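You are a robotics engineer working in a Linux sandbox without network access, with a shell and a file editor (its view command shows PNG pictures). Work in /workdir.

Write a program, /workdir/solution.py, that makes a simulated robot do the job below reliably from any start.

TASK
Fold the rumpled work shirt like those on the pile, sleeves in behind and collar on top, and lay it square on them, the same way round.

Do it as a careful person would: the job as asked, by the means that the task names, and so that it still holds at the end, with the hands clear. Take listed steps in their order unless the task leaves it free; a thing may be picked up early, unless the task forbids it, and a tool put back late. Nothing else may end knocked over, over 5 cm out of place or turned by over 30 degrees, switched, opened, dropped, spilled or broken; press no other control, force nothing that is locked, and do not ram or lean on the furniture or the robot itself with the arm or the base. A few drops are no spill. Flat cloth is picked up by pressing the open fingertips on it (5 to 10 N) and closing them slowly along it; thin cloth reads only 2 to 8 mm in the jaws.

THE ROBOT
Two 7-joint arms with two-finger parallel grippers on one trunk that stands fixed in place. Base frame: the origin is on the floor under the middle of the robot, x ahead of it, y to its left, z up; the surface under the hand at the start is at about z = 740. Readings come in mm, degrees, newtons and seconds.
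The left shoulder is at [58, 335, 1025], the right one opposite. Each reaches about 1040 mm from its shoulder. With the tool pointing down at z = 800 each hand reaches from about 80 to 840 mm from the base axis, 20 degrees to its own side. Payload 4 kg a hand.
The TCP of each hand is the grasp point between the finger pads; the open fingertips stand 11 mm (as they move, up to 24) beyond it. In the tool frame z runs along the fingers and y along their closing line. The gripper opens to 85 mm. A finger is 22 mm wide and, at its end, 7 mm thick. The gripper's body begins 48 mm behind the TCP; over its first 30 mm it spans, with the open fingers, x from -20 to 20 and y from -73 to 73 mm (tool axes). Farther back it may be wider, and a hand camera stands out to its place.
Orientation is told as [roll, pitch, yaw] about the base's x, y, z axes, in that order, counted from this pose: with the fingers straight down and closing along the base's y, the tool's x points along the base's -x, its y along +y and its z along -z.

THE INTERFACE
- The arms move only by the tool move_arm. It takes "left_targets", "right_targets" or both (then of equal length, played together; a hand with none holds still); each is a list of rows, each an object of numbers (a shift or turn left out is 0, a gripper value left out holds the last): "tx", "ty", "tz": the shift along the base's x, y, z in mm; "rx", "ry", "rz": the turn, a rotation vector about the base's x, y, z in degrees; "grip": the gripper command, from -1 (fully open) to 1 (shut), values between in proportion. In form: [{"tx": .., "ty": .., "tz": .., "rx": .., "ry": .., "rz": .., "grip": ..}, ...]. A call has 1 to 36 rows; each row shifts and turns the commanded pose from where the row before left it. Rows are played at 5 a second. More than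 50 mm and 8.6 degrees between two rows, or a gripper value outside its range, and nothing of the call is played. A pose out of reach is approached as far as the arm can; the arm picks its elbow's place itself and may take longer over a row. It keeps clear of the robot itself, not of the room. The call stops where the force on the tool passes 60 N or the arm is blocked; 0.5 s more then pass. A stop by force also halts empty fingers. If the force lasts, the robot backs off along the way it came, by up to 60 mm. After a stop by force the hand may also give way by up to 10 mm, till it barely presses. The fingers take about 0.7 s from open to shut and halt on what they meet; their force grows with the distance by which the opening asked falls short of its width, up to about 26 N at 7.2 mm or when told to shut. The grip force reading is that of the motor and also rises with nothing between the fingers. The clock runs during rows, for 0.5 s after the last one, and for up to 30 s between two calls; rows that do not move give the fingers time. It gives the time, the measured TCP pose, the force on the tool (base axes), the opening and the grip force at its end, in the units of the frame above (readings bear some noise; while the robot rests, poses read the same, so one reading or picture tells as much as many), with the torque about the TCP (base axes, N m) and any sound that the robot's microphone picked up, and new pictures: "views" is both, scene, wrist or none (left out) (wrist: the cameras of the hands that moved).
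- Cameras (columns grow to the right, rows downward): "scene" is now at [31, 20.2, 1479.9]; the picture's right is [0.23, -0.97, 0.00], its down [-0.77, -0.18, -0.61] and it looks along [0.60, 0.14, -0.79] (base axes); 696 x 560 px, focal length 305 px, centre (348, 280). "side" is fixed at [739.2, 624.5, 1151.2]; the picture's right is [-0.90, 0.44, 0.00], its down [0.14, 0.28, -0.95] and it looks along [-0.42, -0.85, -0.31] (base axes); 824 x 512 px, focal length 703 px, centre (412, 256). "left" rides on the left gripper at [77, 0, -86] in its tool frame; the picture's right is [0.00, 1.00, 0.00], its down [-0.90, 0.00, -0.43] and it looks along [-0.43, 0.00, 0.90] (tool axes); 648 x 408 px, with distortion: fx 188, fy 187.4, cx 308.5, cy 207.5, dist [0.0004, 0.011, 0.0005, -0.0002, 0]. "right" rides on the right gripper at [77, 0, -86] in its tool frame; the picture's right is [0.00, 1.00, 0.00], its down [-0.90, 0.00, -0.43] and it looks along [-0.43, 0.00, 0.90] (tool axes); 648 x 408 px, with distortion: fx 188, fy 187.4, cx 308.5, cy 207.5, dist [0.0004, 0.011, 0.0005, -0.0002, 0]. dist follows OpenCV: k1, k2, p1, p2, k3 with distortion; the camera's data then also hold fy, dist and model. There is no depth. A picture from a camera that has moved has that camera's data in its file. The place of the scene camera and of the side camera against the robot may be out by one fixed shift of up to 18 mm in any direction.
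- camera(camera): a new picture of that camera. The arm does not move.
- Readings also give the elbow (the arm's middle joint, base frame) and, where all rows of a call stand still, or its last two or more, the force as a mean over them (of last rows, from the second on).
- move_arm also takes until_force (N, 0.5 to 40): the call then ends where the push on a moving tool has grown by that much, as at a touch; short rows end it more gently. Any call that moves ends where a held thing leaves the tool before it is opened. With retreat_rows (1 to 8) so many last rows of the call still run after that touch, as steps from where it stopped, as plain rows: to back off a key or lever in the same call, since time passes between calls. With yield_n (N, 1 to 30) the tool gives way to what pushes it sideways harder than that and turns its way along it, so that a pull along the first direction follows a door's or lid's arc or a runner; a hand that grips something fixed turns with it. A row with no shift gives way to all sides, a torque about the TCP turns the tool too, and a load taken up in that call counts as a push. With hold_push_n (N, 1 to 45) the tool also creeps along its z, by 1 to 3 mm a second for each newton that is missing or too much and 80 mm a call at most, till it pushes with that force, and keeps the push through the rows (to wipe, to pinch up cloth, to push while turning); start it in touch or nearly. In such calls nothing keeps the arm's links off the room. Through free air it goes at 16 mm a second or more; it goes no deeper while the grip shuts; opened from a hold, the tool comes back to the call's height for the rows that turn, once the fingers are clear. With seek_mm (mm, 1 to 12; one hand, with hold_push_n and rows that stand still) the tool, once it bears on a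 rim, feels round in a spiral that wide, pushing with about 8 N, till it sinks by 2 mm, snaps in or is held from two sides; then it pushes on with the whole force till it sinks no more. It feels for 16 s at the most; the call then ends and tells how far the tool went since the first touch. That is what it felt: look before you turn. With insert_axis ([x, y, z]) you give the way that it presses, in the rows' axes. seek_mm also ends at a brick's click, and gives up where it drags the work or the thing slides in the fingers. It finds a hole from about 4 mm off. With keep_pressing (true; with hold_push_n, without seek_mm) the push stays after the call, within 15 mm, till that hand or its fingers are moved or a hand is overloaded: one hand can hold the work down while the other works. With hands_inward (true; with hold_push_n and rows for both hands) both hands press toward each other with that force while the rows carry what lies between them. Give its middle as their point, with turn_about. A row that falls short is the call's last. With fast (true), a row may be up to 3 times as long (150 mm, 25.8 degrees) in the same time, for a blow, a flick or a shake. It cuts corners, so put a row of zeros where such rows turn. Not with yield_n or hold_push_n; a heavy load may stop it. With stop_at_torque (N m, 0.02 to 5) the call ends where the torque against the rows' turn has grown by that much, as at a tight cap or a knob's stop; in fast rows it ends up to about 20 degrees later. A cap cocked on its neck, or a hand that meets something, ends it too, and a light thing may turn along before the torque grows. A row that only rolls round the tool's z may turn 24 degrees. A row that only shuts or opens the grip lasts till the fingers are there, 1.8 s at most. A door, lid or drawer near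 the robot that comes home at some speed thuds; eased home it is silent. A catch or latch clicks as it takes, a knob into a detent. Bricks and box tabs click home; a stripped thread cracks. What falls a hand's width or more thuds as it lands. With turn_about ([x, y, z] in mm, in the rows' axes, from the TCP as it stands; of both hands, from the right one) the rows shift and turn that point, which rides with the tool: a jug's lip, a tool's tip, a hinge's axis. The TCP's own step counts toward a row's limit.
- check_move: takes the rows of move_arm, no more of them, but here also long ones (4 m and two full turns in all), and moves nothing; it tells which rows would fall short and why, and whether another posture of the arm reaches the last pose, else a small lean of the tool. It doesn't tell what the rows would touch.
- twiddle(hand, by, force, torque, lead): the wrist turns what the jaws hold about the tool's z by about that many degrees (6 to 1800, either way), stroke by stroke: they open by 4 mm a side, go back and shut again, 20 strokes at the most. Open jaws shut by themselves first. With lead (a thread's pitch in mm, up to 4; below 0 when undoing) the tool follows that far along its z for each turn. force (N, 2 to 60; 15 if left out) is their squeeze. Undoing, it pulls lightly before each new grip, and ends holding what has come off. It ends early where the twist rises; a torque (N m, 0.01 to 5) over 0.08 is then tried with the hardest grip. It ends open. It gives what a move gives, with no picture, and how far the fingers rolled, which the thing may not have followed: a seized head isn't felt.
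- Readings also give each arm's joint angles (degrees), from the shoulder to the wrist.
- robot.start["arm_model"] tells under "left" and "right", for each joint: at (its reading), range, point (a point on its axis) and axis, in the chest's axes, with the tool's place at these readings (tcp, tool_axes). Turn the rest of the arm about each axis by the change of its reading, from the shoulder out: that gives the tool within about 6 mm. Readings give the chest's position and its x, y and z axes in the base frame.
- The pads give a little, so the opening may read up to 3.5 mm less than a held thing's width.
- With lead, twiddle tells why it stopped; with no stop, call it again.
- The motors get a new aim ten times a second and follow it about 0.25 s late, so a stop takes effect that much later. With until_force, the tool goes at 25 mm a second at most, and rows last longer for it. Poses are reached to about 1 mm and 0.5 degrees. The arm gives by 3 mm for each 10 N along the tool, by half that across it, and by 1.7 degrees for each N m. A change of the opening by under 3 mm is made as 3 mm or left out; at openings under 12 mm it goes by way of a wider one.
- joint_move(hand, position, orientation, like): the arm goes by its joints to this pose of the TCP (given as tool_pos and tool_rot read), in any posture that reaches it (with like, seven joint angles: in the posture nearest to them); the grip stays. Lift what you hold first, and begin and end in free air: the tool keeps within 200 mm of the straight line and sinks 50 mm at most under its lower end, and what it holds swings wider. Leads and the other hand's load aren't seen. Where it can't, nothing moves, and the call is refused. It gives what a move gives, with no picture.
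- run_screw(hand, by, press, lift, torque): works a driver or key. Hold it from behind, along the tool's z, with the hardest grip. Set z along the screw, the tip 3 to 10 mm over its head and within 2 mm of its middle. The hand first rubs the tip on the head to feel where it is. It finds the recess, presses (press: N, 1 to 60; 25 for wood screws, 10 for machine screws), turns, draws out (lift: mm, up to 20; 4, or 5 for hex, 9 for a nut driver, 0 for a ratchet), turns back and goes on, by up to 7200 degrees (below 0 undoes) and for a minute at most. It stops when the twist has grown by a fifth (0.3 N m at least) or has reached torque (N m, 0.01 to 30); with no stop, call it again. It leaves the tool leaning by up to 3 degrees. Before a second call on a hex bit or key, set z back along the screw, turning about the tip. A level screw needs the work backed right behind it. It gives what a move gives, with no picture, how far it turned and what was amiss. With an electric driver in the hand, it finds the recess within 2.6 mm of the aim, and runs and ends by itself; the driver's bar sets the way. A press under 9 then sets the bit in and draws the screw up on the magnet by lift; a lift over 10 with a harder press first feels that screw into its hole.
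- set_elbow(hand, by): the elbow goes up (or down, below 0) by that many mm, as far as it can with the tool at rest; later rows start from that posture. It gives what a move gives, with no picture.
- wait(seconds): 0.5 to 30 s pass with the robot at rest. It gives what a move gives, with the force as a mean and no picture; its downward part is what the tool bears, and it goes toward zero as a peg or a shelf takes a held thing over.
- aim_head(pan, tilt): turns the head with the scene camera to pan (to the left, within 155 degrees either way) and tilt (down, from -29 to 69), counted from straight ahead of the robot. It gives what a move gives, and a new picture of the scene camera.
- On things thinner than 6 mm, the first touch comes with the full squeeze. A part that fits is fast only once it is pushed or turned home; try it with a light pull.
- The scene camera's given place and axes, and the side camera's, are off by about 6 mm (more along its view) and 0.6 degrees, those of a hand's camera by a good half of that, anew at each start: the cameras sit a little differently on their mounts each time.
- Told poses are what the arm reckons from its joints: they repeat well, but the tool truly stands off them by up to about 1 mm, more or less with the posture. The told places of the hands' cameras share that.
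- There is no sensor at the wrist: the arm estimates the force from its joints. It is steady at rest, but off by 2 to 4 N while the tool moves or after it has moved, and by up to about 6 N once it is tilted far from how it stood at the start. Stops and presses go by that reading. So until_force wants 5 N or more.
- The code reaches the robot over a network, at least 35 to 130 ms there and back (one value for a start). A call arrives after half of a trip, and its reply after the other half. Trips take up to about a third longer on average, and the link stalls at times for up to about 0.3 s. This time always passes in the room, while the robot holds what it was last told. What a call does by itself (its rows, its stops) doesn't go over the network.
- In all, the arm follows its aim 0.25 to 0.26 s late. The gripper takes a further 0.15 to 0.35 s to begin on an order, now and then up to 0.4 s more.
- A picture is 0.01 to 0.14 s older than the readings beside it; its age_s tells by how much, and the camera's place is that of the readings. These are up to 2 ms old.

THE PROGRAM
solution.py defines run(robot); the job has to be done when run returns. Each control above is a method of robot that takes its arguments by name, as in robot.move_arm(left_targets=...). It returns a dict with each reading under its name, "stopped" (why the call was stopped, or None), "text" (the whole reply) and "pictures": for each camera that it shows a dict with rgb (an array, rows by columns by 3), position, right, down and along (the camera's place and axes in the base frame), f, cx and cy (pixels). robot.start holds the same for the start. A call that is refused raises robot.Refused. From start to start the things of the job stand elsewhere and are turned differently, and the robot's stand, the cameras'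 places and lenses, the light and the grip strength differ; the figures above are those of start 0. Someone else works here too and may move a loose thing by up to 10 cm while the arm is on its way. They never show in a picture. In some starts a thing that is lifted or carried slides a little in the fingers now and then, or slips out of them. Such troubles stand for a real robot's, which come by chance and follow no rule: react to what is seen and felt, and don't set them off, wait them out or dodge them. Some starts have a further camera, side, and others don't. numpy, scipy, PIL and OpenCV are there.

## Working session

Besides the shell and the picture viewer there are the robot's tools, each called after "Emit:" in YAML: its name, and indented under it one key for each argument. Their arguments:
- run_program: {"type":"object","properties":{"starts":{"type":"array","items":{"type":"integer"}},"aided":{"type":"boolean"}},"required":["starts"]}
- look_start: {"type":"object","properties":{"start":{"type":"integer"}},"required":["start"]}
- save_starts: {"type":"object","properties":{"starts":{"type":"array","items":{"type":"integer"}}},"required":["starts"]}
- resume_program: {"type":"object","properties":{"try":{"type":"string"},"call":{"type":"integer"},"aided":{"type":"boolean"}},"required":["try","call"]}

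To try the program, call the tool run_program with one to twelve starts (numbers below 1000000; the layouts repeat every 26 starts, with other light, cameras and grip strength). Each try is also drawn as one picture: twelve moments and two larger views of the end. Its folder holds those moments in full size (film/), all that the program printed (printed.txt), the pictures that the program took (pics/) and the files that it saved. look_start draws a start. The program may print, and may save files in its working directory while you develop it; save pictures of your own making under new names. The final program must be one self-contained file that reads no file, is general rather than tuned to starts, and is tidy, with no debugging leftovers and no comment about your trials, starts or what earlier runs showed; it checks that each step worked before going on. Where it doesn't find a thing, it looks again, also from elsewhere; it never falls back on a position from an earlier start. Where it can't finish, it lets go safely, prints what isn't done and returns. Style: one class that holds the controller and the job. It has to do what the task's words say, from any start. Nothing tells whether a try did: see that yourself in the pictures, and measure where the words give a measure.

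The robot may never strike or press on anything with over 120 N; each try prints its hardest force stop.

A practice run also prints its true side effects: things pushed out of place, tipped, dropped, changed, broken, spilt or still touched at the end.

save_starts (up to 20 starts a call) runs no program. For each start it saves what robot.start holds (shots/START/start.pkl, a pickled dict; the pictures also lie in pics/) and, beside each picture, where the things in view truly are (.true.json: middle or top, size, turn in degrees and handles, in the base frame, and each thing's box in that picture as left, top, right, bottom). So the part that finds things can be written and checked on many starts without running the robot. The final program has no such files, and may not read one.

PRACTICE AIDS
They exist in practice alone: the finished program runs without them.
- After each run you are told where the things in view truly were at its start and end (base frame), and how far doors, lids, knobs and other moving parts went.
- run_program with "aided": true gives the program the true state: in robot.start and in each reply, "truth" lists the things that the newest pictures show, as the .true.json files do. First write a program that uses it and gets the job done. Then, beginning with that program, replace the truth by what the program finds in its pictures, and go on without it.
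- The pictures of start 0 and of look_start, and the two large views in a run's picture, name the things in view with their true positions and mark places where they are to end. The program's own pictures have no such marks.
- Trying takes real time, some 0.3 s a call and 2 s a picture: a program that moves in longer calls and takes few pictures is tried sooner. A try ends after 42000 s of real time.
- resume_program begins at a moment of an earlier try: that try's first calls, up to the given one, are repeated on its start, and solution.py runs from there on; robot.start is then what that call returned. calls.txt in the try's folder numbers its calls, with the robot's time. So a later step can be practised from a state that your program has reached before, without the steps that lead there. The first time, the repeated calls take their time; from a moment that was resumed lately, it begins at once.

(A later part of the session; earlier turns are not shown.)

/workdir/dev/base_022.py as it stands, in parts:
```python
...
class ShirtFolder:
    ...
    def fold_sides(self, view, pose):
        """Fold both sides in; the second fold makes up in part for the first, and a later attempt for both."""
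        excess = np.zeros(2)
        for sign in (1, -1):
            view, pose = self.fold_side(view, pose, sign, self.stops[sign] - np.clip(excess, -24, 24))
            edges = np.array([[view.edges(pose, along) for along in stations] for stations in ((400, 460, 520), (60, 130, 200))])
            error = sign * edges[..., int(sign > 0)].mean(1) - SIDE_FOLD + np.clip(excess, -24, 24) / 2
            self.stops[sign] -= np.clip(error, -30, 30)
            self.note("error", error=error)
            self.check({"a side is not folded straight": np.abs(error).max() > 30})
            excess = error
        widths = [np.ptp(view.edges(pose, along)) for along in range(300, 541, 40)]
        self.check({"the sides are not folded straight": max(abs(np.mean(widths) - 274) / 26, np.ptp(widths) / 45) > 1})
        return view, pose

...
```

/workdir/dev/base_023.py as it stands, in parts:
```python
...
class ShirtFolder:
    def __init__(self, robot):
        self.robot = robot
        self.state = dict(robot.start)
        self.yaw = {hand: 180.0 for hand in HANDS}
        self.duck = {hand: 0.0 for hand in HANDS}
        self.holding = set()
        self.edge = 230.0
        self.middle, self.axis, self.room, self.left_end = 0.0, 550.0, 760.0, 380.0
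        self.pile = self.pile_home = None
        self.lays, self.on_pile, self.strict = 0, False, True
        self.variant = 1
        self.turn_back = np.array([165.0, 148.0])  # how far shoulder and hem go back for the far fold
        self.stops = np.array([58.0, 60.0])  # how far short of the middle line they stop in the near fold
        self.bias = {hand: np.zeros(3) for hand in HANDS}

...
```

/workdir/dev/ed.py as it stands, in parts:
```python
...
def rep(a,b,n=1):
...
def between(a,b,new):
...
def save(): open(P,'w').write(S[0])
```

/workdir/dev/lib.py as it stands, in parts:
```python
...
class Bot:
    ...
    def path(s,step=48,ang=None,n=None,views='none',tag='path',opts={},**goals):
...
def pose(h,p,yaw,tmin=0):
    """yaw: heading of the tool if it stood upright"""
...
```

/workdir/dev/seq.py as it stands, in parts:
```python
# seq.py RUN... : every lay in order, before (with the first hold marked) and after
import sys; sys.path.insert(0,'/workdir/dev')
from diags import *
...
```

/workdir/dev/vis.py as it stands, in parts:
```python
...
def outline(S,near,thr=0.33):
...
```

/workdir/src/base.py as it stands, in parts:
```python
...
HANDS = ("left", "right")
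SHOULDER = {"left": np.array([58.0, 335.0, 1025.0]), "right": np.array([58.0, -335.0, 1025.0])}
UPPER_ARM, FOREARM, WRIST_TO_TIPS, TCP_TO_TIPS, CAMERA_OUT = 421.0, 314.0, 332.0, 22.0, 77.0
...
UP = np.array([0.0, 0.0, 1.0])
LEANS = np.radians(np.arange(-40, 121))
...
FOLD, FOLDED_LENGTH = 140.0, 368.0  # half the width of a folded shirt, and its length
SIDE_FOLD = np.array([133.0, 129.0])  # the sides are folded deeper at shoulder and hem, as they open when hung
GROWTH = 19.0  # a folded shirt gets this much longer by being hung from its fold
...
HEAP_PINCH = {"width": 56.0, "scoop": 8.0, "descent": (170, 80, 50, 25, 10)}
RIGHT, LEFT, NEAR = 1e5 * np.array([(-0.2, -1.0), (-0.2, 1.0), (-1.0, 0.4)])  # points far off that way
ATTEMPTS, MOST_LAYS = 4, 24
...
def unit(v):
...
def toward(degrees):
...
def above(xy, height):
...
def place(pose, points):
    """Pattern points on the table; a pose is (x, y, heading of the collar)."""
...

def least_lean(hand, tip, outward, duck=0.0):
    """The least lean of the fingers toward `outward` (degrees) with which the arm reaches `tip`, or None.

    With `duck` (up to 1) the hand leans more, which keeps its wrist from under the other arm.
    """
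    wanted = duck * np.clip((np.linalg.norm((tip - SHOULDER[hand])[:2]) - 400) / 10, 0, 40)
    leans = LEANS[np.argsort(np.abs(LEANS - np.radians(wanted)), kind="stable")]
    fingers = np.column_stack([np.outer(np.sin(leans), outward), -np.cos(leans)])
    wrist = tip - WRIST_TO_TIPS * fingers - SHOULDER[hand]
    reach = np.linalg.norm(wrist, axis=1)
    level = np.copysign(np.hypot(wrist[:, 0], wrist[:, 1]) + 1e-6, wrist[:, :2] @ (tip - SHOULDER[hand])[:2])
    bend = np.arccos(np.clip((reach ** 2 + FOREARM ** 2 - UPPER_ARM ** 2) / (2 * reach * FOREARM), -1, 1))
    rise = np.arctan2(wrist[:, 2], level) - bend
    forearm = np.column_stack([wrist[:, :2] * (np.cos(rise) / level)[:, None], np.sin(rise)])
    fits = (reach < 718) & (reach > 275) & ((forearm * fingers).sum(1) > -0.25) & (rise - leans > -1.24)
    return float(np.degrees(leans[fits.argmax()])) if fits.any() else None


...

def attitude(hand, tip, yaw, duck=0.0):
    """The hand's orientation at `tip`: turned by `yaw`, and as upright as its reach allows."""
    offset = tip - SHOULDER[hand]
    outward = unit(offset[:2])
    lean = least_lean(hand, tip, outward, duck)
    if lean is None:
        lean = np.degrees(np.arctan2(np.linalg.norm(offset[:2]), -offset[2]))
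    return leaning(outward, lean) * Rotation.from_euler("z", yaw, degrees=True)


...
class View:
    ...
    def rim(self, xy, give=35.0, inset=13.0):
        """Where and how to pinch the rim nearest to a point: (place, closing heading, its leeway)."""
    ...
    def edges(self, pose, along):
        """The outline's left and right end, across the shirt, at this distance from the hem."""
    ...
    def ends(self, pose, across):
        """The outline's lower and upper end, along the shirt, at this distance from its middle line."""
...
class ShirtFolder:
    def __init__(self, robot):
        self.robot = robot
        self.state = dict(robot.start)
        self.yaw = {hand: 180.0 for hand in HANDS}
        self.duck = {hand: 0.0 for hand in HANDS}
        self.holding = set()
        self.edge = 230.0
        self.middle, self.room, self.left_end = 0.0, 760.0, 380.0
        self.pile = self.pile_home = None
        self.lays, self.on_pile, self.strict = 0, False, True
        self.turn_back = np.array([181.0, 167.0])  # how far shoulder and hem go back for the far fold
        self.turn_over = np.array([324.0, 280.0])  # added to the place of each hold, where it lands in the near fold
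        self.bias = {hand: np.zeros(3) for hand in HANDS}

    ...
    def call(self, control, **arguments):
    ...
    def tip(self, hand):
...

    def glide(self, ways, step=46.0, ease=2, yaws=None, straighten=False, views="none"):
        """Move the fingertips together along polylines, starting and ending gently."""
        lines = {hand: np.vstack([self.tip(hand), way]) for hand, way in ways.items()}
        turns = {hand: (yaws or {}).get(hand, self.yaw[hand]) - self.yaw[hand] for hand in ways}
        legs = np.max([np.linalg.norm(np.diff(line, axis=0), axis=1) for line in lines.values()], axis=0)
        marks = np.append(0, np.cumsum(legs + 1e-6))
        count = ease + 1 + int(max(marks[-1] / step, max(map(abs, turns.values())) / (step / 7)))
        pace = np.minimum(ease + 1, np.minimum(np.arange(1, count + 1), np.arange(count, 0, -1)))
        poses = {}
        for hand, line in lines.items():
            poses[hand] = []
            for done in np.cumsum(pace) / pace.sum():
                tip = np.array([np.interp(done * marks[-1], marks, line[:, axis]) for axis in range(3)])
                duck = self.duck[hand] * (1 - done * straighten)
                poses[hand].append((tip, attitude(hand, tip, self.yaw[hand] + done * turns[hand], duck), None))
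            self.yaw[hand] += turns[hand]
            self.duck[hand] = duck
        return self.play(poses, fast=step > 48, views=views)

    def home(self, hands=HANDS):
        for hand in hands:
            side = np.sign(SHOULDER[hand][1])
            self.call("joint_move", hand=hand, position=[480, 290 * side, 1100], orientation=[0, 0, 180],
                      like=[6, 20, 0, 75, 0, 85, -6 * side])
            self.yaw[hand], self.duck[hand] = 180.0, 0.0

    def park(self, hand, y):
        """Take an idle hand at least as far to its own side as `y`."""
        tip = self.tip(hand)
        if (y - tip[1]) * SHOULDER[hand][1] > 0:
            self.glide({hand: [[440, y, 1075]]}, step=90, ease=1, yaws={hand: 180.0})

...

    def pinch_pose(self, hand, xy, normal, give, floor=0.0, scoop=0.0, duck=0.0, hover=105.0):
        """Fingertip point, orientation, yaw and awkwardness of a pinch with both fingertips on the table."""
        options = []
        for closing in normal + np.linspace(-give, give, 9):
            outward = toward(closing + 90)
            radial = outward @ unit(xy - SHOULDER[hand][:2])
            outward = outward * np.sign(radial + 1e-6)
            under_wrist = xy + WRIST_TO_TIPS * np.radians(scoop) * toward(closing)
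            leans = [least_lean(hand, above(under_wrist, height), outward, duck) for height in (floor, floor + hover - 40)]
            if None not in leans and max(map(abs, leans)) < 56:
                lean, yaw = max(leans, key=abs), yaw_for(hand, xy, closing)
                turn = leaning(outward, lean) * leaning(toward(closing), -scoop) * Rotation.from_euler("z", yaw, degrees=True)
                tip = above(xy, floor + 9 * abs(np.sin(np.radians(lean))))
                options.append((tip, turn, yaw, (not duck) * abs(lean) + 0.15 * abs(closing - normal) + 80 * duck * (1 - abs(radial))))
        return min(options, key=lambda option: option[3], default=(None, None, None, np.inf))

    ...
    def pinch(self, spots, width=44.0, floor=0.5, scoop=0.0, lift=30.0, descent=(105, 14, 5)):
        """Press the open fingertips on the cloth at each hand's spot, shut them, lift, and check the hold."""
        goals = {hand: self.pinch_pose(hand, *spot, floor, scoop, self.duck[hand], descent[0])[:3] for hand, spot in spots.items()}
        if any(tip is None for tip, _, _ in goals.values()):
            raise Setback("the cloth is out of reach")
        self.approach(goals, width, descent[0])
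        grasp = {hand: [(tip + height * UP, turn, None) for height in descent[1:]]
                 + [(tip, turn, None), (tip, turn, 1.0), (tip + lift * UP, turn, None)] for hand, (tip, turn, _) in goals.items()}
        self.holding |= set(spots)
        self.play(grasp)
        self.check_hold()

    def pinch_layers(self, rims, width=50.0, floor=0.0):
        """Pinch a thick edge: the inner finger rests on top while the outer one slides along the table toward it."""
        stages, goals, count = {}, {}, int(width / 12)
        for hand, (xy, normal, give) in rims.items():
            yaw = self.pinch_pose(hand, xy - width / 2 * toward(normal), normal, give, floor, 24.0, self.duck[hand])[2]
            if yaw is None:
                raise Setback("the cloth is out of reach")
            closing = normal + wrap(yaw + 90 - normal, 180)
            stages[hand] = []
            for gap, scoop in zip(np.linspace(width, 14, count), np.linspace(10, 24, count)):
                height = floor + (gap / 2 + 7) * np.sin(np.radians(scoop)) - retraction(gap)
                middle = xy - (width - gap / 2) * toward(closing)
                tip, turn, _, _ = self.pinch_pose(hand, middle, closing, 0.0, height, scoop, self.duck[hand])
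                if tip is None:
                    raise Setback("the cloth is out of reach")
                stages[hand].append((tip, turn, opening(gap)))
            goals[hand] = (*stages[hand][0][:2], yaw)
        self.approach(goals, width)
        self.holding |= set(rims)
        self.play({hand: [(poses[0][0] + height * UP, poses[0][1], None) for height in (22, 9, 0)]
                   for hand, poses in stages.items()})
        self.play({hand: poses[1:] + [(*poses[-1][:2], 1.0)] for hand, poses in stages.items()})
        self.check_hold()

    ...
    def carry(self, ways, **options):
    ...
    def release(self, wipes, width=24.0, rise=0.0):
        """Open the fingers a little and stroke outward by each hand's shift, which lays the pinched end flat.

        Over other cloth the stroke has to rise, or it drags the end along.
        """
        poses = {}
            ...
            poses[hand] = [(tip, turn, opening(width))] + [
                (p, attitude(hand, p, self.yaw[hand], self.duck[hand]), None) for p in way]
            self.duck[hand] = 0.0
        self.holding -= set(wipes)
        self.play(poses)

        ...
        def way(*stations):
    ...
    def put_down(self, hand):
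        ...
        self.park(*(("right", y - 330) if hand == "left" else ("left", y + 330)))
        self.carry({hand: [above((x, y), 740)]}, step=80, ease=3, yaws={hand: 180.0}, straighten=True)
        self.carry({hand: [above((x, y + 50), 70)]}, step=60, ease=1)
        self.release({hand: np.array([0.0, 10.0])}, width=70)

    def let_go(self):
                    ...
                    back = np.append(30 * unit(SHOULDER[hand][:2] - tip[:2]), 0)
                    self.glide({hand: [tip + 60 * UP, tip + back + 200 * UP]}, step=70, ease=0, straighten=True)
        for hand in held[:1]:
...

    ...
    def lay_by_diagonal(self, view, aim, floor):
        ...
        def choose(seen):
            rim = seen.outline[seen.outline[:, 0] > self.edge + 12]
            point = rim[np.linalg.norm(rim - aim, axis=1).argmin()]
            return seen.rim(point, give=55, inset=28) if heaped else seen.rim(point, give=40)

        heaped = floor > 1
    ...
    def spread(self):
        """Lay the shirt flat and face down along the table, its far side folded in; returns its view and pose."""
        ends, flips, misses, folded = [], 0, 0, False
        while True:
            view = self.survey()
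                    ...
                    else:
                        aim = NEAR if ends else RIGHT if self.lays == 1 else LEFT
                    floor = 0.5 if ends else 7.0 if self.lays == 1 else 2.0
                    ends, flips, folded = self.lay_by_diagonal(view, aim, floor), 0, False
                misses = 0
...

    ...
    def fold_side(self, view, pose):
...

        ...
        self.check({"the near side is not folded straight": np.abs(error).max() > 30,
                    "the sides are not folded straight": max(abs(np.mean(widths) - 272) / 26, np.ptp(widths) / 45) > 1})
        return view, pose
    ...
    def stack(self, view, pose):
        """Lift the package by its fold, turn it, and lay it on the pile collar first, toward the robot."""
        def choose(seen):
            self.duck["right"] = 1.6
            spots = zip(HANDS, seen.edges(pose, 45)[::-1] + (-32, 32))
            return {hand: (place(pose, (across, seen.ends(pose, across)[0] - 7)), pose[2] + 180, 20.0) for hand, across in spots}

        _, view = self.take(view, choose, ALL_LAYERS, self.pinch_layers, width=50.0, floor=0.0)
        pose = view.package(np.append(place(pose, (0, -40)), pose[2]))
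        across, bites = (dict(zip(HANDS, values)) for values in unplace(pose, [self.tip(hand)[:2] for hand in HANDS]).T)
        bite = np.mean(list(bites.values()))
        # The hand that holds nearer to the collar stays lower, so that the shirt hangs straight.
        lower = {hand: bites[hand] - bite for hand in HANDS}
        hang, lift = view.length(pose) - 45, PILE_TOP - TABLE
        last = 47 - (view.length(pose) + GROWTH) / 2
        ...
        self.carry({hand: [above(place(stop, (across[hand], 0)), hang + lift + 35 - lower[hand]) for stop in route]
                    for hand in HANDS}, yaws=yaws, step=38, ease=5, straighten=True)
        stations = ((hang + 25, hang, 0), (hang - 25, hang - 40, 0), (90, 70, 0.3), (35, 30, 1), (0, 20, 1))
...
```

View /workdir/view/h.png

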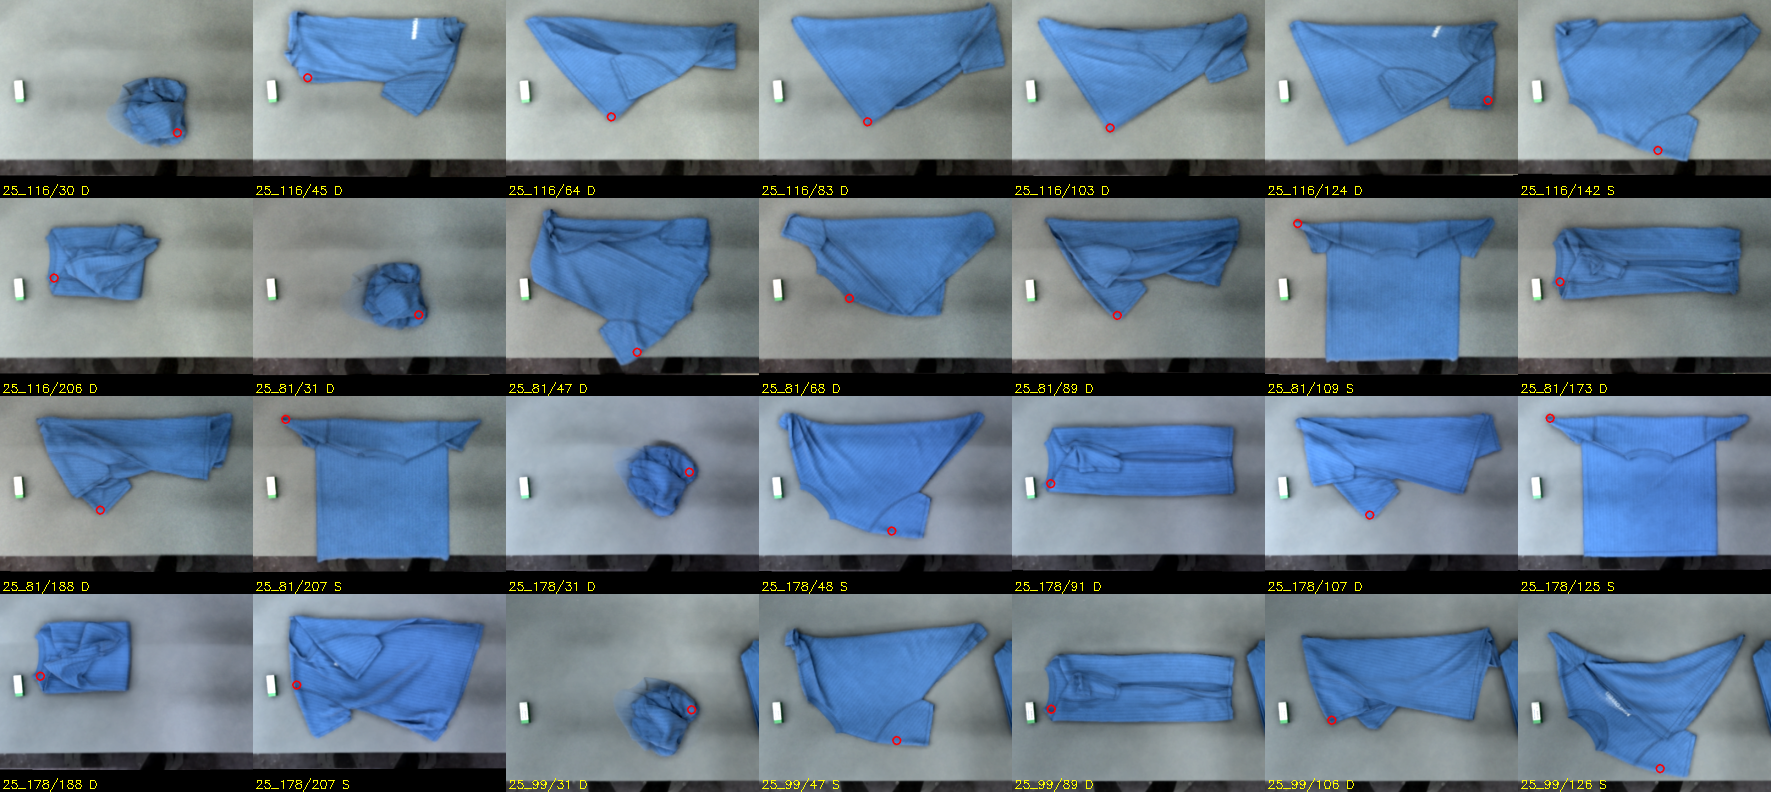

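```bash
cd /workdir; cat dev/ed.py; cat > /tmp/e1.py <<'E'
import sys; sys.path.insert(0,'/workdir/dev')
from ed import *
rep('SIDE_FOLD = np.array([133.0, 129.0])  # the sides are folded deeper at shoulder and hem, as they open when hung','SIDE_FOLD = 135.0  # the sides are folded a little deeper, as they open when hung')
rep('''RIGHT, LEFT, NEAR = 1e5 * np.array([(-0.2, -1.0), (-0.2, 1.0), (-1.0, 0.4)])  # points far off that way''',
    '''RIGHT, LEFT, NEAR, NEAR_RIGHT = 1e5 * np.array([(-0.2, -1), (-0.2, 1), (-1, 0.4), (-0.7, -1)])  # points far off that way''')
between('def least_lean(','    leans = LEANS[np.argsort','''def least_lean(hand, tip, outward, duck=0.0, cant=0.0):
    """The least lean of the fingers toward `outward` (degrees) with which the arm reaches `tip`, or None.

    With `duck` (up to 1) the hand leans more, which keeps its wrist from under the other arm; `cant` adds so many degrees.
    """
    wanted = cant + duck * np.clip((np.linalg.norm((tip - SHOULDER[hand])[:2]) - 400) / 10, 0, 40)
''')
rep('''def attitude(hand, tip, yaw, duck=0.0):
    """The hand's orientation at `tip`: turned by `yaw`, and as upright as its reach allows."""
    offset = tip - SHOULDER[hand]
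    outward = unit(offset[:2])
    lean = least_lean(hand, tip, outward, duck)
''','''def attitude(hand, tip, yaw, duck=0.0, cant=0.0):
    """The hand's orientation at `tip`: turned by `yaw`, and as upright as its reach allows or canted about its closing line."""
    offset = tip - SHOULDER[hand]
    outward = toward(yaw + 180) if cant else unit(offset[:2])
    lean = cant or least_lean(hand, tip, outward, duck)
''')
rep('''        self.duck = {hand: 0.0 for hand in HANDS}
''','''        self.duck = {hand: 0.0 for hand in HANDS}
        self.cant = {hand: 0.0 for hand in HANDS}
        self.insets = (48.0, 68.0)
''')
rep('np.array([181.0, 167.0])','np.array([171.0, 165.0])')
rep('np.array([324.0, 280.0])','np.array([352.0, 308.0])')
rep('straighten=False, views="none"):\n        """Move the fingertips together along polylines, starting and ending gently."""',
    'straighten=0.0, views="none"):\n        """Move the fingertips together along polylines, starting and ending gently; `straighten` takes off that share of lean."""')
rep('''                duck = self.duck[hand] * (1 - done * straighten)
                poses[hand].append((tip, attitude(hand, tip, self.yaw[hand] + done * turns[hand], duck), None))
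            self.yaw[hand] += turns[hand]
            self.duck[hand] = duck
''','''                duck, cant = (lean[hand] * (1 - done * straighten) for lean in (self.duck, self.cant))
                poses[hand].append((tip, attitude(hand, tip, self.yaw[hand] + done * turns[hand], duck, cant), None))
            self.yaw[hand] += turns[hand]
            self.duck[hand], self.cant[hand] = duck, cant
''')
between('    def home(self','    def park(','''    def home(self):
        """Bring both arms into their working posture, first the one that is in the other's way."""
        for hand in HANDS if self.tip("left")[1] + self.tip("right")[1] < 200 else HANDS[::-1]:
            side = np.sign(SHOULDER[hand][1])
            self.duck[hand] = self.cant[hand] = 0.0
            try:
                self.call("joint_move", hand=hand, position=[480, 290 * side, 1100], orientation=[0, 0, 180],
                          like=[6, 20, 0, 75, 0, 85, -6 * side])
                self.yaw[hand] = 180.0
            except self.robot.Refused:
                self.glide({hand: [[480, 290 * side, 1100 - TCP_TO_TIPS]]}, step=70, ease=1, yaws={hand: 180.0})

''')
rep('scoop=0.0, duck=0.0, hover=105.0):','scoop=0.0, hover=105.0):')
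rep('''        options = []
        for closing in normal''','''        options, duck, cant = [], self.duck[hand], self.cant[hand]
        for closing in normal''')
rep('least_lean(hand, above(under_wrist, height), outward, duck) for height in','least_lean(hand, above(under_wrist, height), outward, duck, cant) for height in')
rep('options.append((tip, turn, yaw, (not duck) * abs(lean) + 0.15 * abs(closing - normal) + 80 * duck * (1 - abs(radial))))',
    '''strain = 80 * (1 - abs(radial)) if duck else abs(lean - cant)
                options.append((tip, turn, yaw, strain + 0.15 * abs(closing - normal)))''')
rep('floor, scoop, self.duck[hand], descent[0])','floor, scoop, descent[0])')
rep('normal, give, floor, 24.0, self.duck[hand])[2]','normal, give, floor, 24.0)[2]')
rep('height, scoop, self.duck[hand])','height, scoop)')
rep('''attitude(hand, p, self.yaw[hand], self.duck[hand]), None) for p in way]
            self.duck[hand] = 0.0''','''attitude(hand, p, self.yaw[hand], self.duck[hand], self.cant[hand]), None) for p in way]
            self.duck[hand] = self.cant[hand] = 0.0''')
rep('straighten=True)\n        self.carry({hand: [above((x, y + 50)','straighten=1)\n        self.carry({hand: [above((x, y + 50)')
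rep('step=70, ease=0, straighten=True)','step=70, ease=0, straighten=1)')
rep('''            rim = seen.outline[seen.outline[:, 0] > self.edge + 12]
            point = rim[np.linalg.norm(rim - aim, axis=1).argmin()]
''','''            rim = seen.outline[seen.outline[:, 0] > self.edge + 12]
            beyond_reach = np.maximum(np.linalg.norm(rim - SHOULDER["left"][:2], axis=1) - 900, 0)
            point = rim[(np.linalg.norm(rim - aim, axis=1) + 10 * beyond_reach).argmin()]
''')
rep('''        ends, flips, misses, folded = [], 0, 0, False
''','''        ends, flips, misses, folded, blind = [], 0, 0, False, [NEAR, NEAR_RIGHT]
''')
rep('''                    else:
                        aim = NEAR if ends else RIGHT if self.lays == 1 else LEFT
''','''                    elif ends:
                        aim, blind = blind[0], blind[::-1]
                    else:
                        aim = RIGHT if self.lays == 1 else LEFT
''')
rep('abs(np.mean(widths) - 272) / 26','abs(np.mean(widths) - 274) / 26')
rep('''        """Lift the package by its fold, turn it, and lay it on the pile collar first, toward the robot."""
        def choose(seen):
            self.duck["right"] = 1.6
            spots = zip(HANDS, seen.edges(pose, 45)[::-1] + (-32, 32))
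            return {hand: (place(pose, (across, seen.ends(pose, across)[0] - 7)), pose[2] + 180, 20.0) for hand, across in spots}
''','''        """Lift the package by its fold, turn it, and lay it on the pile collar first, toward the robot.

        Each hand holds over the middle of a side flap, so that the flap does not swing open.
        """
        def choose(seen):
            rims = {hand: (place(pose, (across, seen.ends(pose, across)[0] - 7)), pose[2] + 180, 20.0)
                    for hand, across in zip(HANDS, seen.edges(pose, 45)[::-1] + np.multiply(self.insets, (-1, 1)))}
            far_hand = self.pinch_pose("left", rims["left"][0] + 25 * toward(pose[2]), *rims["left"][1:], 8.0, 24.0)[1]
            if far_hand is not None:
                self.cant["right"] = min(np.degrees(np.arcsin(-far_hand.apply(UP)[0])), 28.0) + apart
            return rims

        apart = 12 + 0.43 * (sum(self.insets) - 112)''')
rep('yaws=yaws, step=38, ease=5, straighten=True)','yaws=yaws, step=38, ease=5, straighten=1 - apart / self.cant["right"])')
save()
E
python /tmp/e1.py; grep -n "apart = " -A3 src/base.py; python - <<'E'
import sys; sys.path.insert(0,'/workdir/src')
from base import *
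R=Rotation.from_euler('z',180,degrees=True); print('tool x at yaw180',R.apply([-1,0,0]))
E
```

```text
P='/workdir/src/base.py'; S=[open(P).read()]
def rep(a,b,n=1):
    assert S[0].count(a)==n,(a,S[0].count(a)); S[0]=S[0].replace(a,b)
def between(a,b,new):
    s=S[0]; i=s.index(a); j=s.index(b,i); S[0]=s[:i]+new+s[j:]
def save(): open(P,'w').write(S[0])
1102:        apart = 12 + 0.43 * (sum(self.insets) - 112)
1103-        _, view = self.take(view, choose, ALL_LAYERS, self.pinch_layers, width=50.0, floor=0.0)
1104-        pose = view.package(np.append(place(pose, (0, -40)), pose[2]))
1105-        across, bites = (dict(zip(HANDS, values)) for values in unplace(pose, [self.tip(hand)[:2] for hand in HANDS]).T)
tool x at yaw180 [ 1.0000000e+00 -1.2246468e-16  0.0000000e+00]
```

```bash
cd /workdir; tail -n 12 runs/01[56]_start1/solution.py runs/02[02]_*/solution.py | grep -v "^$" | head -60
```

```text
==> runs/015_start1/solution.py <==
            view,pose=b.fold_hem(view,pose,v[1]); b.fetch_pile(view); b.stack_a(view,pose,v[2])
        else:
            view,pose=b.fold_chest(view,pose,v[1]); b.fetch_pile(view); b.stack_b(view,pose)
        pile=b.pile.copy(); v=b.locate_pile(PILE_TOP+12); b.dump(v)
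        b.note('placed',edges=[v.edges(pile,a) for a in(-150,0,120)],ends=[v.ends(pile,a) for a in(-115,-75,0,75,115)]); b.pile=pile
        if hasattr(b.robot,'arm'): b.return_pile()
        else: b.call('camera',camera='scene')
    except Setback as e: b.log('SETBACK',e)
def run(robot):
    b=Dev(robot); b.home(); b.find_workspace(); b.note('ws',edge=b.edge,middle=b.middle,axis=b.axis,room=b.room)
    b.call('aim_head',pan=heading([550,b.middle-60]),tilt=42)
    job(b,V[int(os.getcwd().split('start')[-1])%26])
==> runs/016_start1/solution.py <==
        b.prepare(); b.note('ws',edge=b.edge,middle=b.middle,axis=b.axis,room=b.room)
        b.call('aim_head',pan=heading([550,b.middle-100]),tilt=42)
        view,pose=b.spread()
        for sign in(1,-1): view=b.fold_side(view,pose,sign)
        view,pose=b.fold_hem(view,pose); b.fetch_pile(view)
        (b.stack_a if v.get('old') else b.stack)(view,pose)
        b.result()
        if hasattr(b.robot,'arm'): b.return_pile()
    except Setback as e:
        b.log('SETBACK',e); b.let_go(); b.survey()
def run(robot):
    job(Dev(robot),V[int(os.getcwd().split('start')[-1])%26])
==> runs/020_start18/solution.py <==
import sys; sys.path.insert(0,'/workdir/src')
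from devbot import *
V={}
def job(b,v={}):
    b.__dict__.update(v)
    try: b.run()
    except Quit: pass
def run(robot):
    job(Dev(robot))
==> runs/020_start21/solution.py <==
import sys; sys.path.insert(0,'/workdir/src')
from devbot import *
V={}
def job(b,v={}):
    b.__dict__.update(v)
    try: b.run()
    except Quit: pass
def run(robot):
    job(Dev(robot))
==> runs/020_start22/solution.py <==
import sys; sys.path.insert(0,'/workdir/src')
from devbot import *
V={}
def job(b,v={}):
    b.__dict__.update(v)
    try: b.run()
    except Quit: pass
def run(robot):
    job(Dev(robot))
==> runs/020_start3/solution.py <==
import sys; sys.path.insert(0,'/workdir/src')
from devbot import *
V={}
```

```bash
cd /workdir; sed -i 's/self.axis/self.axis/' dev/dry.py; cp dev/wrapper.py solution.py; python dev/mock2.py 2>&1 | grep -v "fold_hem\|scan<survey" | cut -c1-200
```

```text
== 1 t 262 middle 12
#93 [182.2|2] approach<pinch_layers(6) L[745, 5, 846] t17 j3,7:-9,-19 R[561, -8, 842] t25 j3,7:0,-33  CLOSE 44 (4, 2, 4)
#95 [185.6|2] pinch_layers<take(4) L[776, 13, 746] t17 j3,7:2,-15 R[602, 14, 748] t25 j3,7:1,-34  CLOSE 32 (1, 2, 4)
#96 [187.0|2] pinch_layers<take(4) L[783, 29, 750] t29 j3,7:12,-25 R[600, 32, 751] t32 j3,7:-22,-23  CLOSE 13 (2, 2, 4)
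#97 [190.6|2] stack<fold_and_stack(15) L[782, 90, 1098] t27 j3,7:-7,0 R[600, 90, 1096] t36 j3,7:40,-36  CLOSE 31 (0, 2, 4)
#98 [196.0|3] stack<fold_and_stack(24) L[848, -141, 1112] t53 j3,7:6,-99 R[873, -323, 1110] t38 j3,7:7,117  CLOSE 39 (4, 2, 4)
== 3 t 267 middle 62
#96 [187.8|2] approach<pinch_layers(6) L[775, 8, 843] t23 j3,7:-8,-21 R[597, -4, 840] t28 j3,7:8,-37  CLOSE 30 (5, 2, 4)
#98 [191.2|2] pinch_layers<take(4) L[816, 13, 747] t23 j3,7:2,-15 R[644, 14, 748] t28 j3,7:7,-36  CLOSE 22 (1, 2, 4)
#99 [192.6|3] pinch_layers<take(4) L[823, 29, 751] t33 j3,7:13,-27 R[644, 32, 752] t34 j3,7:-17,-25  CLOSE 1 (2, 2, 4)
#100 [196.2|3] stack<fold_and_stack(15) L[822, 90, 1098] t33 j3,7:-8,1 R[643, 89, 1096] t41 j3,7:48,-38  CLOSE 18 (0, 2, 4)
#101 [200.8|3] stack<fold_and_stack(20) L[893, -170, 1112] t64 j3,7:4,-87 R[858, -345, 1109] t35 j3,7:12,94  CLOSE 29 (3, 2, 4)
== 6 t 259 middle -138
#93 [181.4|2] approach<pinch_layers(5) L[679, -140, 842] t25 j3,7:3,-35 R[522, -154, 846] t19 j3,7:-15,-25  CLOSE -18 (4, 2, 4)
#94 [182.8|2] pinch_layers<take(4) L[724, -137, 748] t25 j3,7:3,-33 R[552, -136, 747] t19 j3,7:-9,-28  CLOSE -12 (0, 2, 4)
#95 [184.2|2] pinch_layers<take(4) L[731, -121, 752] t37 j3,7:13,-45 R[552, -118, 750] t29 j3,7:-31,-18  CLOSE -26 (2, 2, 4)
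#96 [188.0|2] stack<fold_and_stack(16) L[730, -60, 1098] t29 j3,7:-11,-13 R[551, -60, 1096] t41 j3,7:88,-16  CLOSE -7 (0, 2, 4)
#98 [197.0|3] stack<fold_and_stack(15) L[413, -400, 799] t19 j3,7:2,-121 R[464, -571, 799] t13 j3,7:47,172  CLOSE j7 172
#99 [198.6|3] release<stack(5) L[378, -410, 889] t20 j3,7:2,-124 R[429, -581, 889] t13 j3,7:48,169  CLOSE 29 (4, 1, 0) CLOSE j7 169
#100 [200.8|3] park<view_pile(8) L[440, 94, 1075] t0 j3,7:-8,-34 R[429, -581, 889] t13 j3,7:48,169  CLOSE 37 (0, 1, 0) CLOSE j7 169
== 8 t 262 middle 12
#98 [191.0|3] pinch_layers<take(4) L[703, 29, 749] t24 j3,7:10,-21 R[524, 32, 751] t29 j3,7:-17,-44  CLOSE 35 (2, 2, 4)
#99 [194.6|3] stack<fold_and_stack(15) L[702, 90, 1098] t16 j3,7:-4,-1 R[524, 90, 1095] t26 j3,7:23,-48  CLOSE 19 (11, 1, 2)
#100 [199.8|3] stack<fold_and_stack(23) L[683, -354, 1112] t55 j3,7:6,-99 R[734, -525, 1110] t22 j3,7:9,120  CLOSE 30 (0, 1, 2)
#101 [203.4|3] stack<fold_and_stack(15) L[374, -446, 799] t24 j3,7:7,-120 R[427, -617, 799] t13 j3,7:11,152  CLOSE j7 152
#102 [205.0|3] release<stack(5) L[339, -457, 889] t26 j3,7:7,-122 R[393, -628, 889] t13 j3,7:12,153  CLOSE j7 153
#103 [207.2|3] park<view_pile(8) L[440, 50, 1075] t0 j3,7:-1,-37 R[393, -628, 889] t13 j3,7:12,153  CLOSE j7 153
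== 10 t 221 middle 403
#87 [172.4|2] stack<fold_and_stack(14) L[730, 180, 1098] t16 j3,7:-13,4 R[551, 179, 1095] t24 j3,7:22,-48  CLOSE -13 (9, 1, 2)
#88 [177.6|2] stack<fold_and_stack(23) L[712, -9, 1112] t25 j3,7:-1,-98 R[736, -186, 1109] t21 j3,7:-5,91  CLOSE -0 (0, 1, 2)
== 18 t 223 middle 470
#83 [164.6|2] approach<pinch_layers(8) L[761, 156, 847] t11 j3,7:-8,-3 R[562, 154, 842] t25 j3,7:15,-47  CLOSE 32 (6, 1, 1)
#86 [170.0|2] pinch_layers<take(4) L[776, 171, 745] t11 j3,7:3,0 R[604, 172, 748] t25 j3,7:3,-58  CLOSE 29 (1, 1, 1)
#87 [171.4|2] pinch_layers<take(4) L[783, 187, 748] t24 j3,7:11,-8 R[604, 190, 751] t33 j3,7:-8,-50  CLOSE 33 (2, 1, 1)
#88 [174.8|2] stack<fold_and_stack(14) L[782, 248, 1098] t22 j3,7:-3,13 R[603, 247, 1095] t37 j3,7:9,-57  CLOSE -27 (7, 1, 1)
#89 [179.8|2] stack<fold_and_stack(22) L[790, 43, 1112] t32 j3,7:8,-87 R[784, -136, 1109] t29 j3,7:-20,77  CLOSE 8 (0, 1, 2)
== 22 t 269 middle -38
#97 [191.4|3] approach<pinch_layers(6) L[770, -39, 840] t28 j3,7:-5,-30 R[604, -54, 841] t26 j3,7:3,-27  CLOSE -2 (5, 2, 4)
#98 [192.8|3] pinch_layers<take(4) L[820, -37, 748] t28 j3,7:-6,-26 R[648, -36, 748] t26 j3,7:3,-27  CLOSE -2 (0, 2, 4)
#99 [194.2|3] pinch_layers<take(4) L[827, -21, 752] t38 j3,7:5,-39 R[648, -18, 751] t33 j3,7:-21,-16  CLOSE -21 (2, 2, 4)
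#100 [197.8|3] stack<fold_and_stack(15) L[826, 41, 1098] t36 j3,7:-20,-6 R[647, 40, 1095] t41 j3,7:55,-31  CLOSE -2 (0, 2, 4)
#101 [202.4|3] stack<fold_and_stack(20) L[844, -213, 1113] t60 j3,7:-7,-97 R[812, -389, 1109] t29 j3,7:20,97  CLOSE 27 (1, 2, 4)
== 21 t 255 middle -32
#93 [180.8|2] approach<pinch_layers(6) L[698, -41, 847] t15 j3,7:5,-18 R[516, -52, 844] t22 j3,7:-14,-45  CLOSE 41 (5, 2, 4)
#94 [182.2|2] pinch_layers<take(4) L[724, -32, 746] t15 j3,7:5,-18 R[550, -30, 747] t22 j3,7:-6,-48  CLOSE 33 (3, 2, 4)
#95 [183.6|2] pinch_layers<take(4) L[731, -15, 750] t28 j3,7:14,-27 R[548, -12, 751] t30 j3,7:-26,-39  CLOSE 14 (2, 2, 4)
#96 [187.2|3] stack<fold_and_stack(15) L[730, 46, 1098] t22 j3,7:-3,-3 R[548, 46, 1095] t34 j3,7:34,-42  CLOSE 34 (0, 2, 4)
#98 [196.4|3] stack<fold_and_stack(15) L[467, -322, 799] t11 j3,7:9,-118 R[513, -498, 799] t13 j3,7:13,150  CLOSE j7 150
== 5 t 220 middle 404
#87 [172.0|2] stack<fold_and_stack(14) L[695, 181, 1097] t11 j3,7:-2,-4 R[523, 180, 1096] t21 j3,7:26,-47  CLOSE -30 (10, 1, 2)
#88 [176.4|2] stack<fold_and_stack(19) L[712, -115, 1111] t33 j3,7:7,-96 R[664, -280, 1110] t13 j3,7:8,75  CLOSE -9 (0, 1, 2)
== 11 t 215 middle 64
#83 [160.2|2] pinch_layers<take(4) L[703, 29, 749] t24 j3,7:12,-21 R[524, 32, 751] t29 j3,7:-17,-38  CLOSE 35 (2, 2, 4)
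#84 [163.8|2] stack<fold_and_stack(15) L[702, 90, 1098] t16 j3,7:-3,-1 R[524, 90, 1095] t26 j3,7:29,-46  CLOSE 17 (11, 1, 2)
#85 [169.0|2] stack<fold_and_stack(23) L[623, -344, 1112] t47 j3,7:7,-99 R[655, -520, 1109] t14 j3,7:18,121  CLOSE 29 (0, 1, 2)
#86 [172.6|2] stack<fold_and_stack(15) L[305, -401, 799] t12 j3,7:7,-120 R[339, -577, 799] t13 j3,7:19,164  CLOSE j7 164
#87 [174.2|2] release<stack(5) L[270, -407, 889] t14 j3,7:8,-123 R[304, -583, 889] t13 j3,7:23,162  CLOSE 35 (4, 1, 0) CLOSE j7 162
#88 [176.4|2] park<view_pile(8) L[440, 78, 1075] t0 j3,7:1,-33 R[304, -583, 889] t13 j3,7:23,162  CLOSE j7 162
== 25 t 228 middle 332
#88 [172.6|2] pinch_layers<take(4) L[731, 49, 749] t25 j3,7:11,-20 R[552, 52, 751] t30 j3,7:-15,-32  CLOSE 34 (2, 2, 4)
#89 [176.2|2] stack<fold_and_stack(15) L[730, 110, 1098] t19 j3,7:-4,1 R[551, 110, 1095] t28 j3,7:32,-44  CLOSE 9 (11, 1, 2)
#90 [182.0|2] stack<fold_and_stack(26) L[707, -67, 1112] t28 j3,7:7,-96 R[774, -233, 1109] t25 j3,7:3,113  CLOSE 20 (0, 1, 2)
== 20 t 264 middle -88
#95 [187.0|2] approach<pinch_layers(6) L[725, -89, 841] t26 j3,7:6,-29 R[562, -107, 844] t23 j3,7:-4,-9  CLOSE -8 (5, 2, 4)
#96 [188.4|2] pinch_layers<take(4) L[772, -87, 748] t26 j3,7:6,-27 R[597, -86, 747] t23 j3,7:-4,-9  CLOSE -4 (0, 2, 4)
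#97 [189.8|2] pinch_layers<take(4) L[779, -71, 752] t36 j3,7:16,-38 R[596, -68, 751] t30 j3,7:-28,2  CLOSE -20 (2, 2, 4)
#98 [193.4|2] stack<fold_and_stack(15) L[778, -10, 1098] t32 j3,7:-7,-7 R[596, -11, 1096] t41 j3,7:78,-9  CLOSE 2 (0, 2, 4)
```

```bash
cd /workdir; cat > /tmp/e2.py <<'E'
import sys; sys.path.insert(0,'/workdir/dev')
from ed import *
rep('''turned by `yaw`, and as upright as its reach allows or canted about its closing line."""
    offset = tip - SHOULDER[hand]
    outward = toward(yaw + 180) if cant else unit(offset[:2])
    lean = cant or least_lean(hand, tip, outward, duck)
''','''turned by `yaw`, and as upright as its reach allows."""
    offset = tip - SHOULDER[hand]
    outward = unit(offset[:2])
    lean = least_lean(hand, tip, outward, duck, cant)
''')
rep('def least_lean(hand, tip, outward, duck=0.0, cant=0.0):','def least_lean(hand, tip, outward, duck=0.0, cant=0.0, scoop=0.0):')
rep('(rise - leans > -1.24)','(np.degrees(leans - rise) < 71 + bool(cant) * (8 + scoop))')
rep('outward, duck, cant) for height in','outward, duck, cant, scoop) for height in')
rep('strain = 80 * (1 - abs(radial)) if duck else abs(lean - cant)','strain = 80 * (1 - abs(radial)) if duck or cant else abs(lean)')
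rep('straighten=1 - apart / self.cant["right"])','straighten=1)')
rep('self.insets = (48.0, 68.0)','self.insets = (50.0, 66.0)')
save()
E
python /tmp/e2.py; python dev/mock2.py 2>&1 | grep -v "fold_hem\|scan<survey" | cut -c1-200
```

```text
== 1 t 262 middle 12
#96 [187.0|2] pinch_layers<take(4) L[781, 29, 750] t29 j3,7:11,-24 R[587, 29, 753] t43 j3,7:-31,4  CLOSE 38 (2, 2, 4)
== 3 t 267 middle 62
#98 [191.2|3] pinch_layers<take(4) L[814, 13, 747] t23 j3,7:2,-16 R[633, 12, 749] t36 j3,7:-11,10  CLOSE 38 (1, 2, 4)
#99 [192.6|3] pinch_layers<take(4) L[821, 29, 751] t32 j3,7:12,-26 R[627, 29, 754] t46 j3,7:-35,15  CLOSE 28 (2, 2, 4)
#100 [196.0|3] stack<fold_and_stack(14) L[820, 89, 1097] t33 j3,7:-8,1 R[627, 89, 1097] t42 j3,7:16,-6  CLOSE 37 (0, 2, 4)
#101 [200.6|3] stack<fold_and_stack(20) L[892, -172, 1111] t64 j3,7:4,-87 R[855, -361, 1111] t33 j3,7:6,103  CLOSE 41 (5, 2, 4)
== 6 t 1006 middle 0
#93 [181.4|2] approach<pinch_layers(5) L[678, -141, 843] t25 j3,7:3,-34 R[504, -166, 841] t27 j3,7:-23,14  CLOSE 18 (3, 2, 4)
#95 [184.8|2] pinch_layers<take(4) L[722, -137, 748] t24 j3,7:3,-32 R[544, -137, 748] t27 j3,7:8,118  CLOSE 15 (3, 2, 4)
#96 [186.2|2] pinch_layers<take(4) L[729, -121, 752] t36 j3,7:13,-44 R[539, -120, 753] t40 j3,7:11,131  CLOSE -2 (2, 2, 4)
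#97 [189.8|3] stack<fold_and_stack(15) L[728, -60, 1097] t29 j3,7:-11,-13 R[539, -61, 1096] t42 j3,7:-73,136  CLOSE 11 (0, 2, 4)
#98 [194.6|3] stack<fold_and_stack(21) L[724, -314, 1112] t55 j3,7:1,-101 R[661, -451, 1025] t41 j3,7:-100,175  row 9 right out of reach row 0 15 4 [ -28.   63. -123.   79.  -93. -111.  175.] CLOSE j7
#99 [195.4|3] let_go<start_over(1) L[724, -314, 1112] t55 j3,7:1,-101 R[661, -451, 1025] t41 j3,7:-100,175  CLOSE j7 175
#100 [198.0|3] put_down<let_go(10) L[519, -75, 1479] t58 j3,7:-8,-42 R[661, -451, 1025] t41 j3,7:-100,175  CLOSE j7 175
#101 [201.2|3] put_down<let_go(13) L[520, -25, 810] t0 j3,7:-7,-42 R[661, -451, 1025] t41 j3,7:-100,175  CLOSE j7 175
#102 [202.8|3] release<put_down(5) L[519, -15, 900] t0 j3,7:-7,-40 R[661, -451, 1025] t41 j3,7:-100,175  CLOSE j7 175
== 8 t 260 middle 12
== 10 t 221 middle 403
#88 [177.6|2] stack<fold_and_stack(23) L[713, -11, 1111] t25 j3,7:-1,-98 R[738, -203, 1111] t17 j3,7:-6,105  CLOSE 42 (4, 2, 4)
== 18 t 224 middle 470
#86 [169.4|2] pinch_layers<take(4) L[781, 187, 748] t24 j3,7:14,-6 R[587, 187, 751] t33 j3,7:-18,0  CLOSE 40 (2, 1, 1)
#87 [172.8|2] stack<fold_and_stack(14) L[780, 247, 1096] t22 j3,7:0,14 R[587, 246, 1096] t30 j3,7:8,-25  CLOSE 35 (9, 1, 2)
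#88 [177.8|2] stack<fold_and_stack(22) L[790, 41, 1111] t32 j3,7:12,-86 R[784, -153, 1111] t25 j3,7:-3,94  CLOSE 38 (4, 2, 4)
== 22 t 271 middle -38
#97 [191.4|3] approach<pinch_layers(6) L[769, -39, 841] t27 j3,7:-6,-29 R[589, -75, 835] t35 j3,7:-19,16  CLOSE 36 (5, 2, 4)
#99 [194.8|3] pinch_layers<take(4) L[818, -37, 748] t27 j3,7:-6,-25 R[637, -38, 749] t35 j3,7:11,-68  CLOSE 21 (3, 2, 4)
#100 [196.2|3] pinch_layers<take(4) L[825, -21, 752] t37 j3,7:4,-38 R[631, -21, 754] t46 j3,7:12,-56  CLOSE 6 (2, 2, 4)
#101 [199.8|3] stack<fold_and_stack(15) L[824, 39, 1096] t36 j3,7:-20,-6 R[631, 39, 1097] t42 j3,7:51,-163  CLOSE 17 (0, 2, 4) CLOSE j7 163
#102 [204.4|3] stack<fold_and_stack(20) L[843, -215, 1111] t60 j3,7:-7,-97 R[809, -406, 1111] t27 j3,7:37,-66  CLOSE 42 (3, 2, 4)
#103 [208.0|3] stack<fold_and_stack(15) L[526, -159, 799] t0 j3,7:-6,-109 R[492, -349, 799] t0 j3,7:35,-50  CLOSE j7 150
#104 [209.6|3] release<stack(5) L[491, -152, 889] t0 j3,7:-7,-111 R[457, -343, 889] t0 j3,7:43,-57  CLOSE j7 160
#105 [211.6|3] park<view_pile(7) L[440, 275, 1075] t0 j3,7:-18,-11 R[457, -343, 889] t0 j3,7:43,-57  CLOSE j7 160
#106 [213.2|3] scan<view_pile(5) L[440, 275, 1075] t0 j3,7:-18,-11 R[516, -285, 1075] t0 j3,7:72,-159  CLOSE j7 159
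#107 [214.4|3] scan<view_pile(3) L[440, 275, 1075] t0 j3,7:-18,-11 R[732, -285, 1075] t18 j3,7:65,-163  CLOSE j7 163
#109 [217.2|3] let_go<run(1) L[440, 275, 1075] t0 j3,7:-18,-11 R[732, -285, 1075] t18 j3,7:28,-175  CLOSE j7 175
#110 [218.0|3] let_go<run(1) L[440, 275, 1075] t0 j3,7:-18,-11 R[732, -285, 1075] t18 j3,7:28,-175  CLOSE j7 175
== 21 t 253 middle -32
#95 [183.8|2] pinch_layers<take(4) L[729, -15, 750] t28 j3,7:14,-28 R[535, -15, 753] t40 j3,7:-27,-8  CLOSE 38 (2, 2, 4)
== 5 t 220 middle 404
#86 [168.6|3] pinch_layers<take(4) L[693, 121, 748] t23 j3,7:10,-21 R[507, 119, 750] t29 j3,7:-21,4  CLOSE 44 (2, 1, 1)
#87 [172.0|3] stack<fold_and_stack(14) L[693, 180, 1095] t10 j3,7:-2,-4 R[507, 179, 1097] t18 j3,7:13,-25  CLOSE 29 (10, 1, 2)
#88 [176.4|3] stack<fold_and_stack(19) L[711, -117, 1110] t33 j3,7:7,-96 R[660, -296, 1112] t5 j3,7:2,92  CLOSE 33 (0, 1, 2)
== 11 t 213 middle 64
== 25 t 226 middle 332
== 20 t 266 middle -88
#95 [187.0|3] approach<pinch_layers(6) L[724, -90, 842] t25 j3,7:6,-28 R[547, -122, 838] t31 j3,7:-23,27  CLOSE 28 (4, 2, 4)
#97 [190.4|3] pinch_layers<take(4) L[770, -87, 748] t25 j3,7:5,-26 R[589, -88, 749] t31 j3,7:8,116  CLOSE 19 (3, 2, 4)
#98 [191.8|3] pinch_layers<take(4) L[777, -70, 752] t36 j3,7:16,-39 R[583, -71, 753] t43 j3,7:9,127  CLOSE 3 (2, 2, 4)
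#99 [195.4|3] stack<fold_and_stack(15) L[776, -11, 1096] t32 j3,7:-7,-7 R[583, -11, 1097] t42 j3,7:55,16  CLOSE 15 (0, 2, 4)
```

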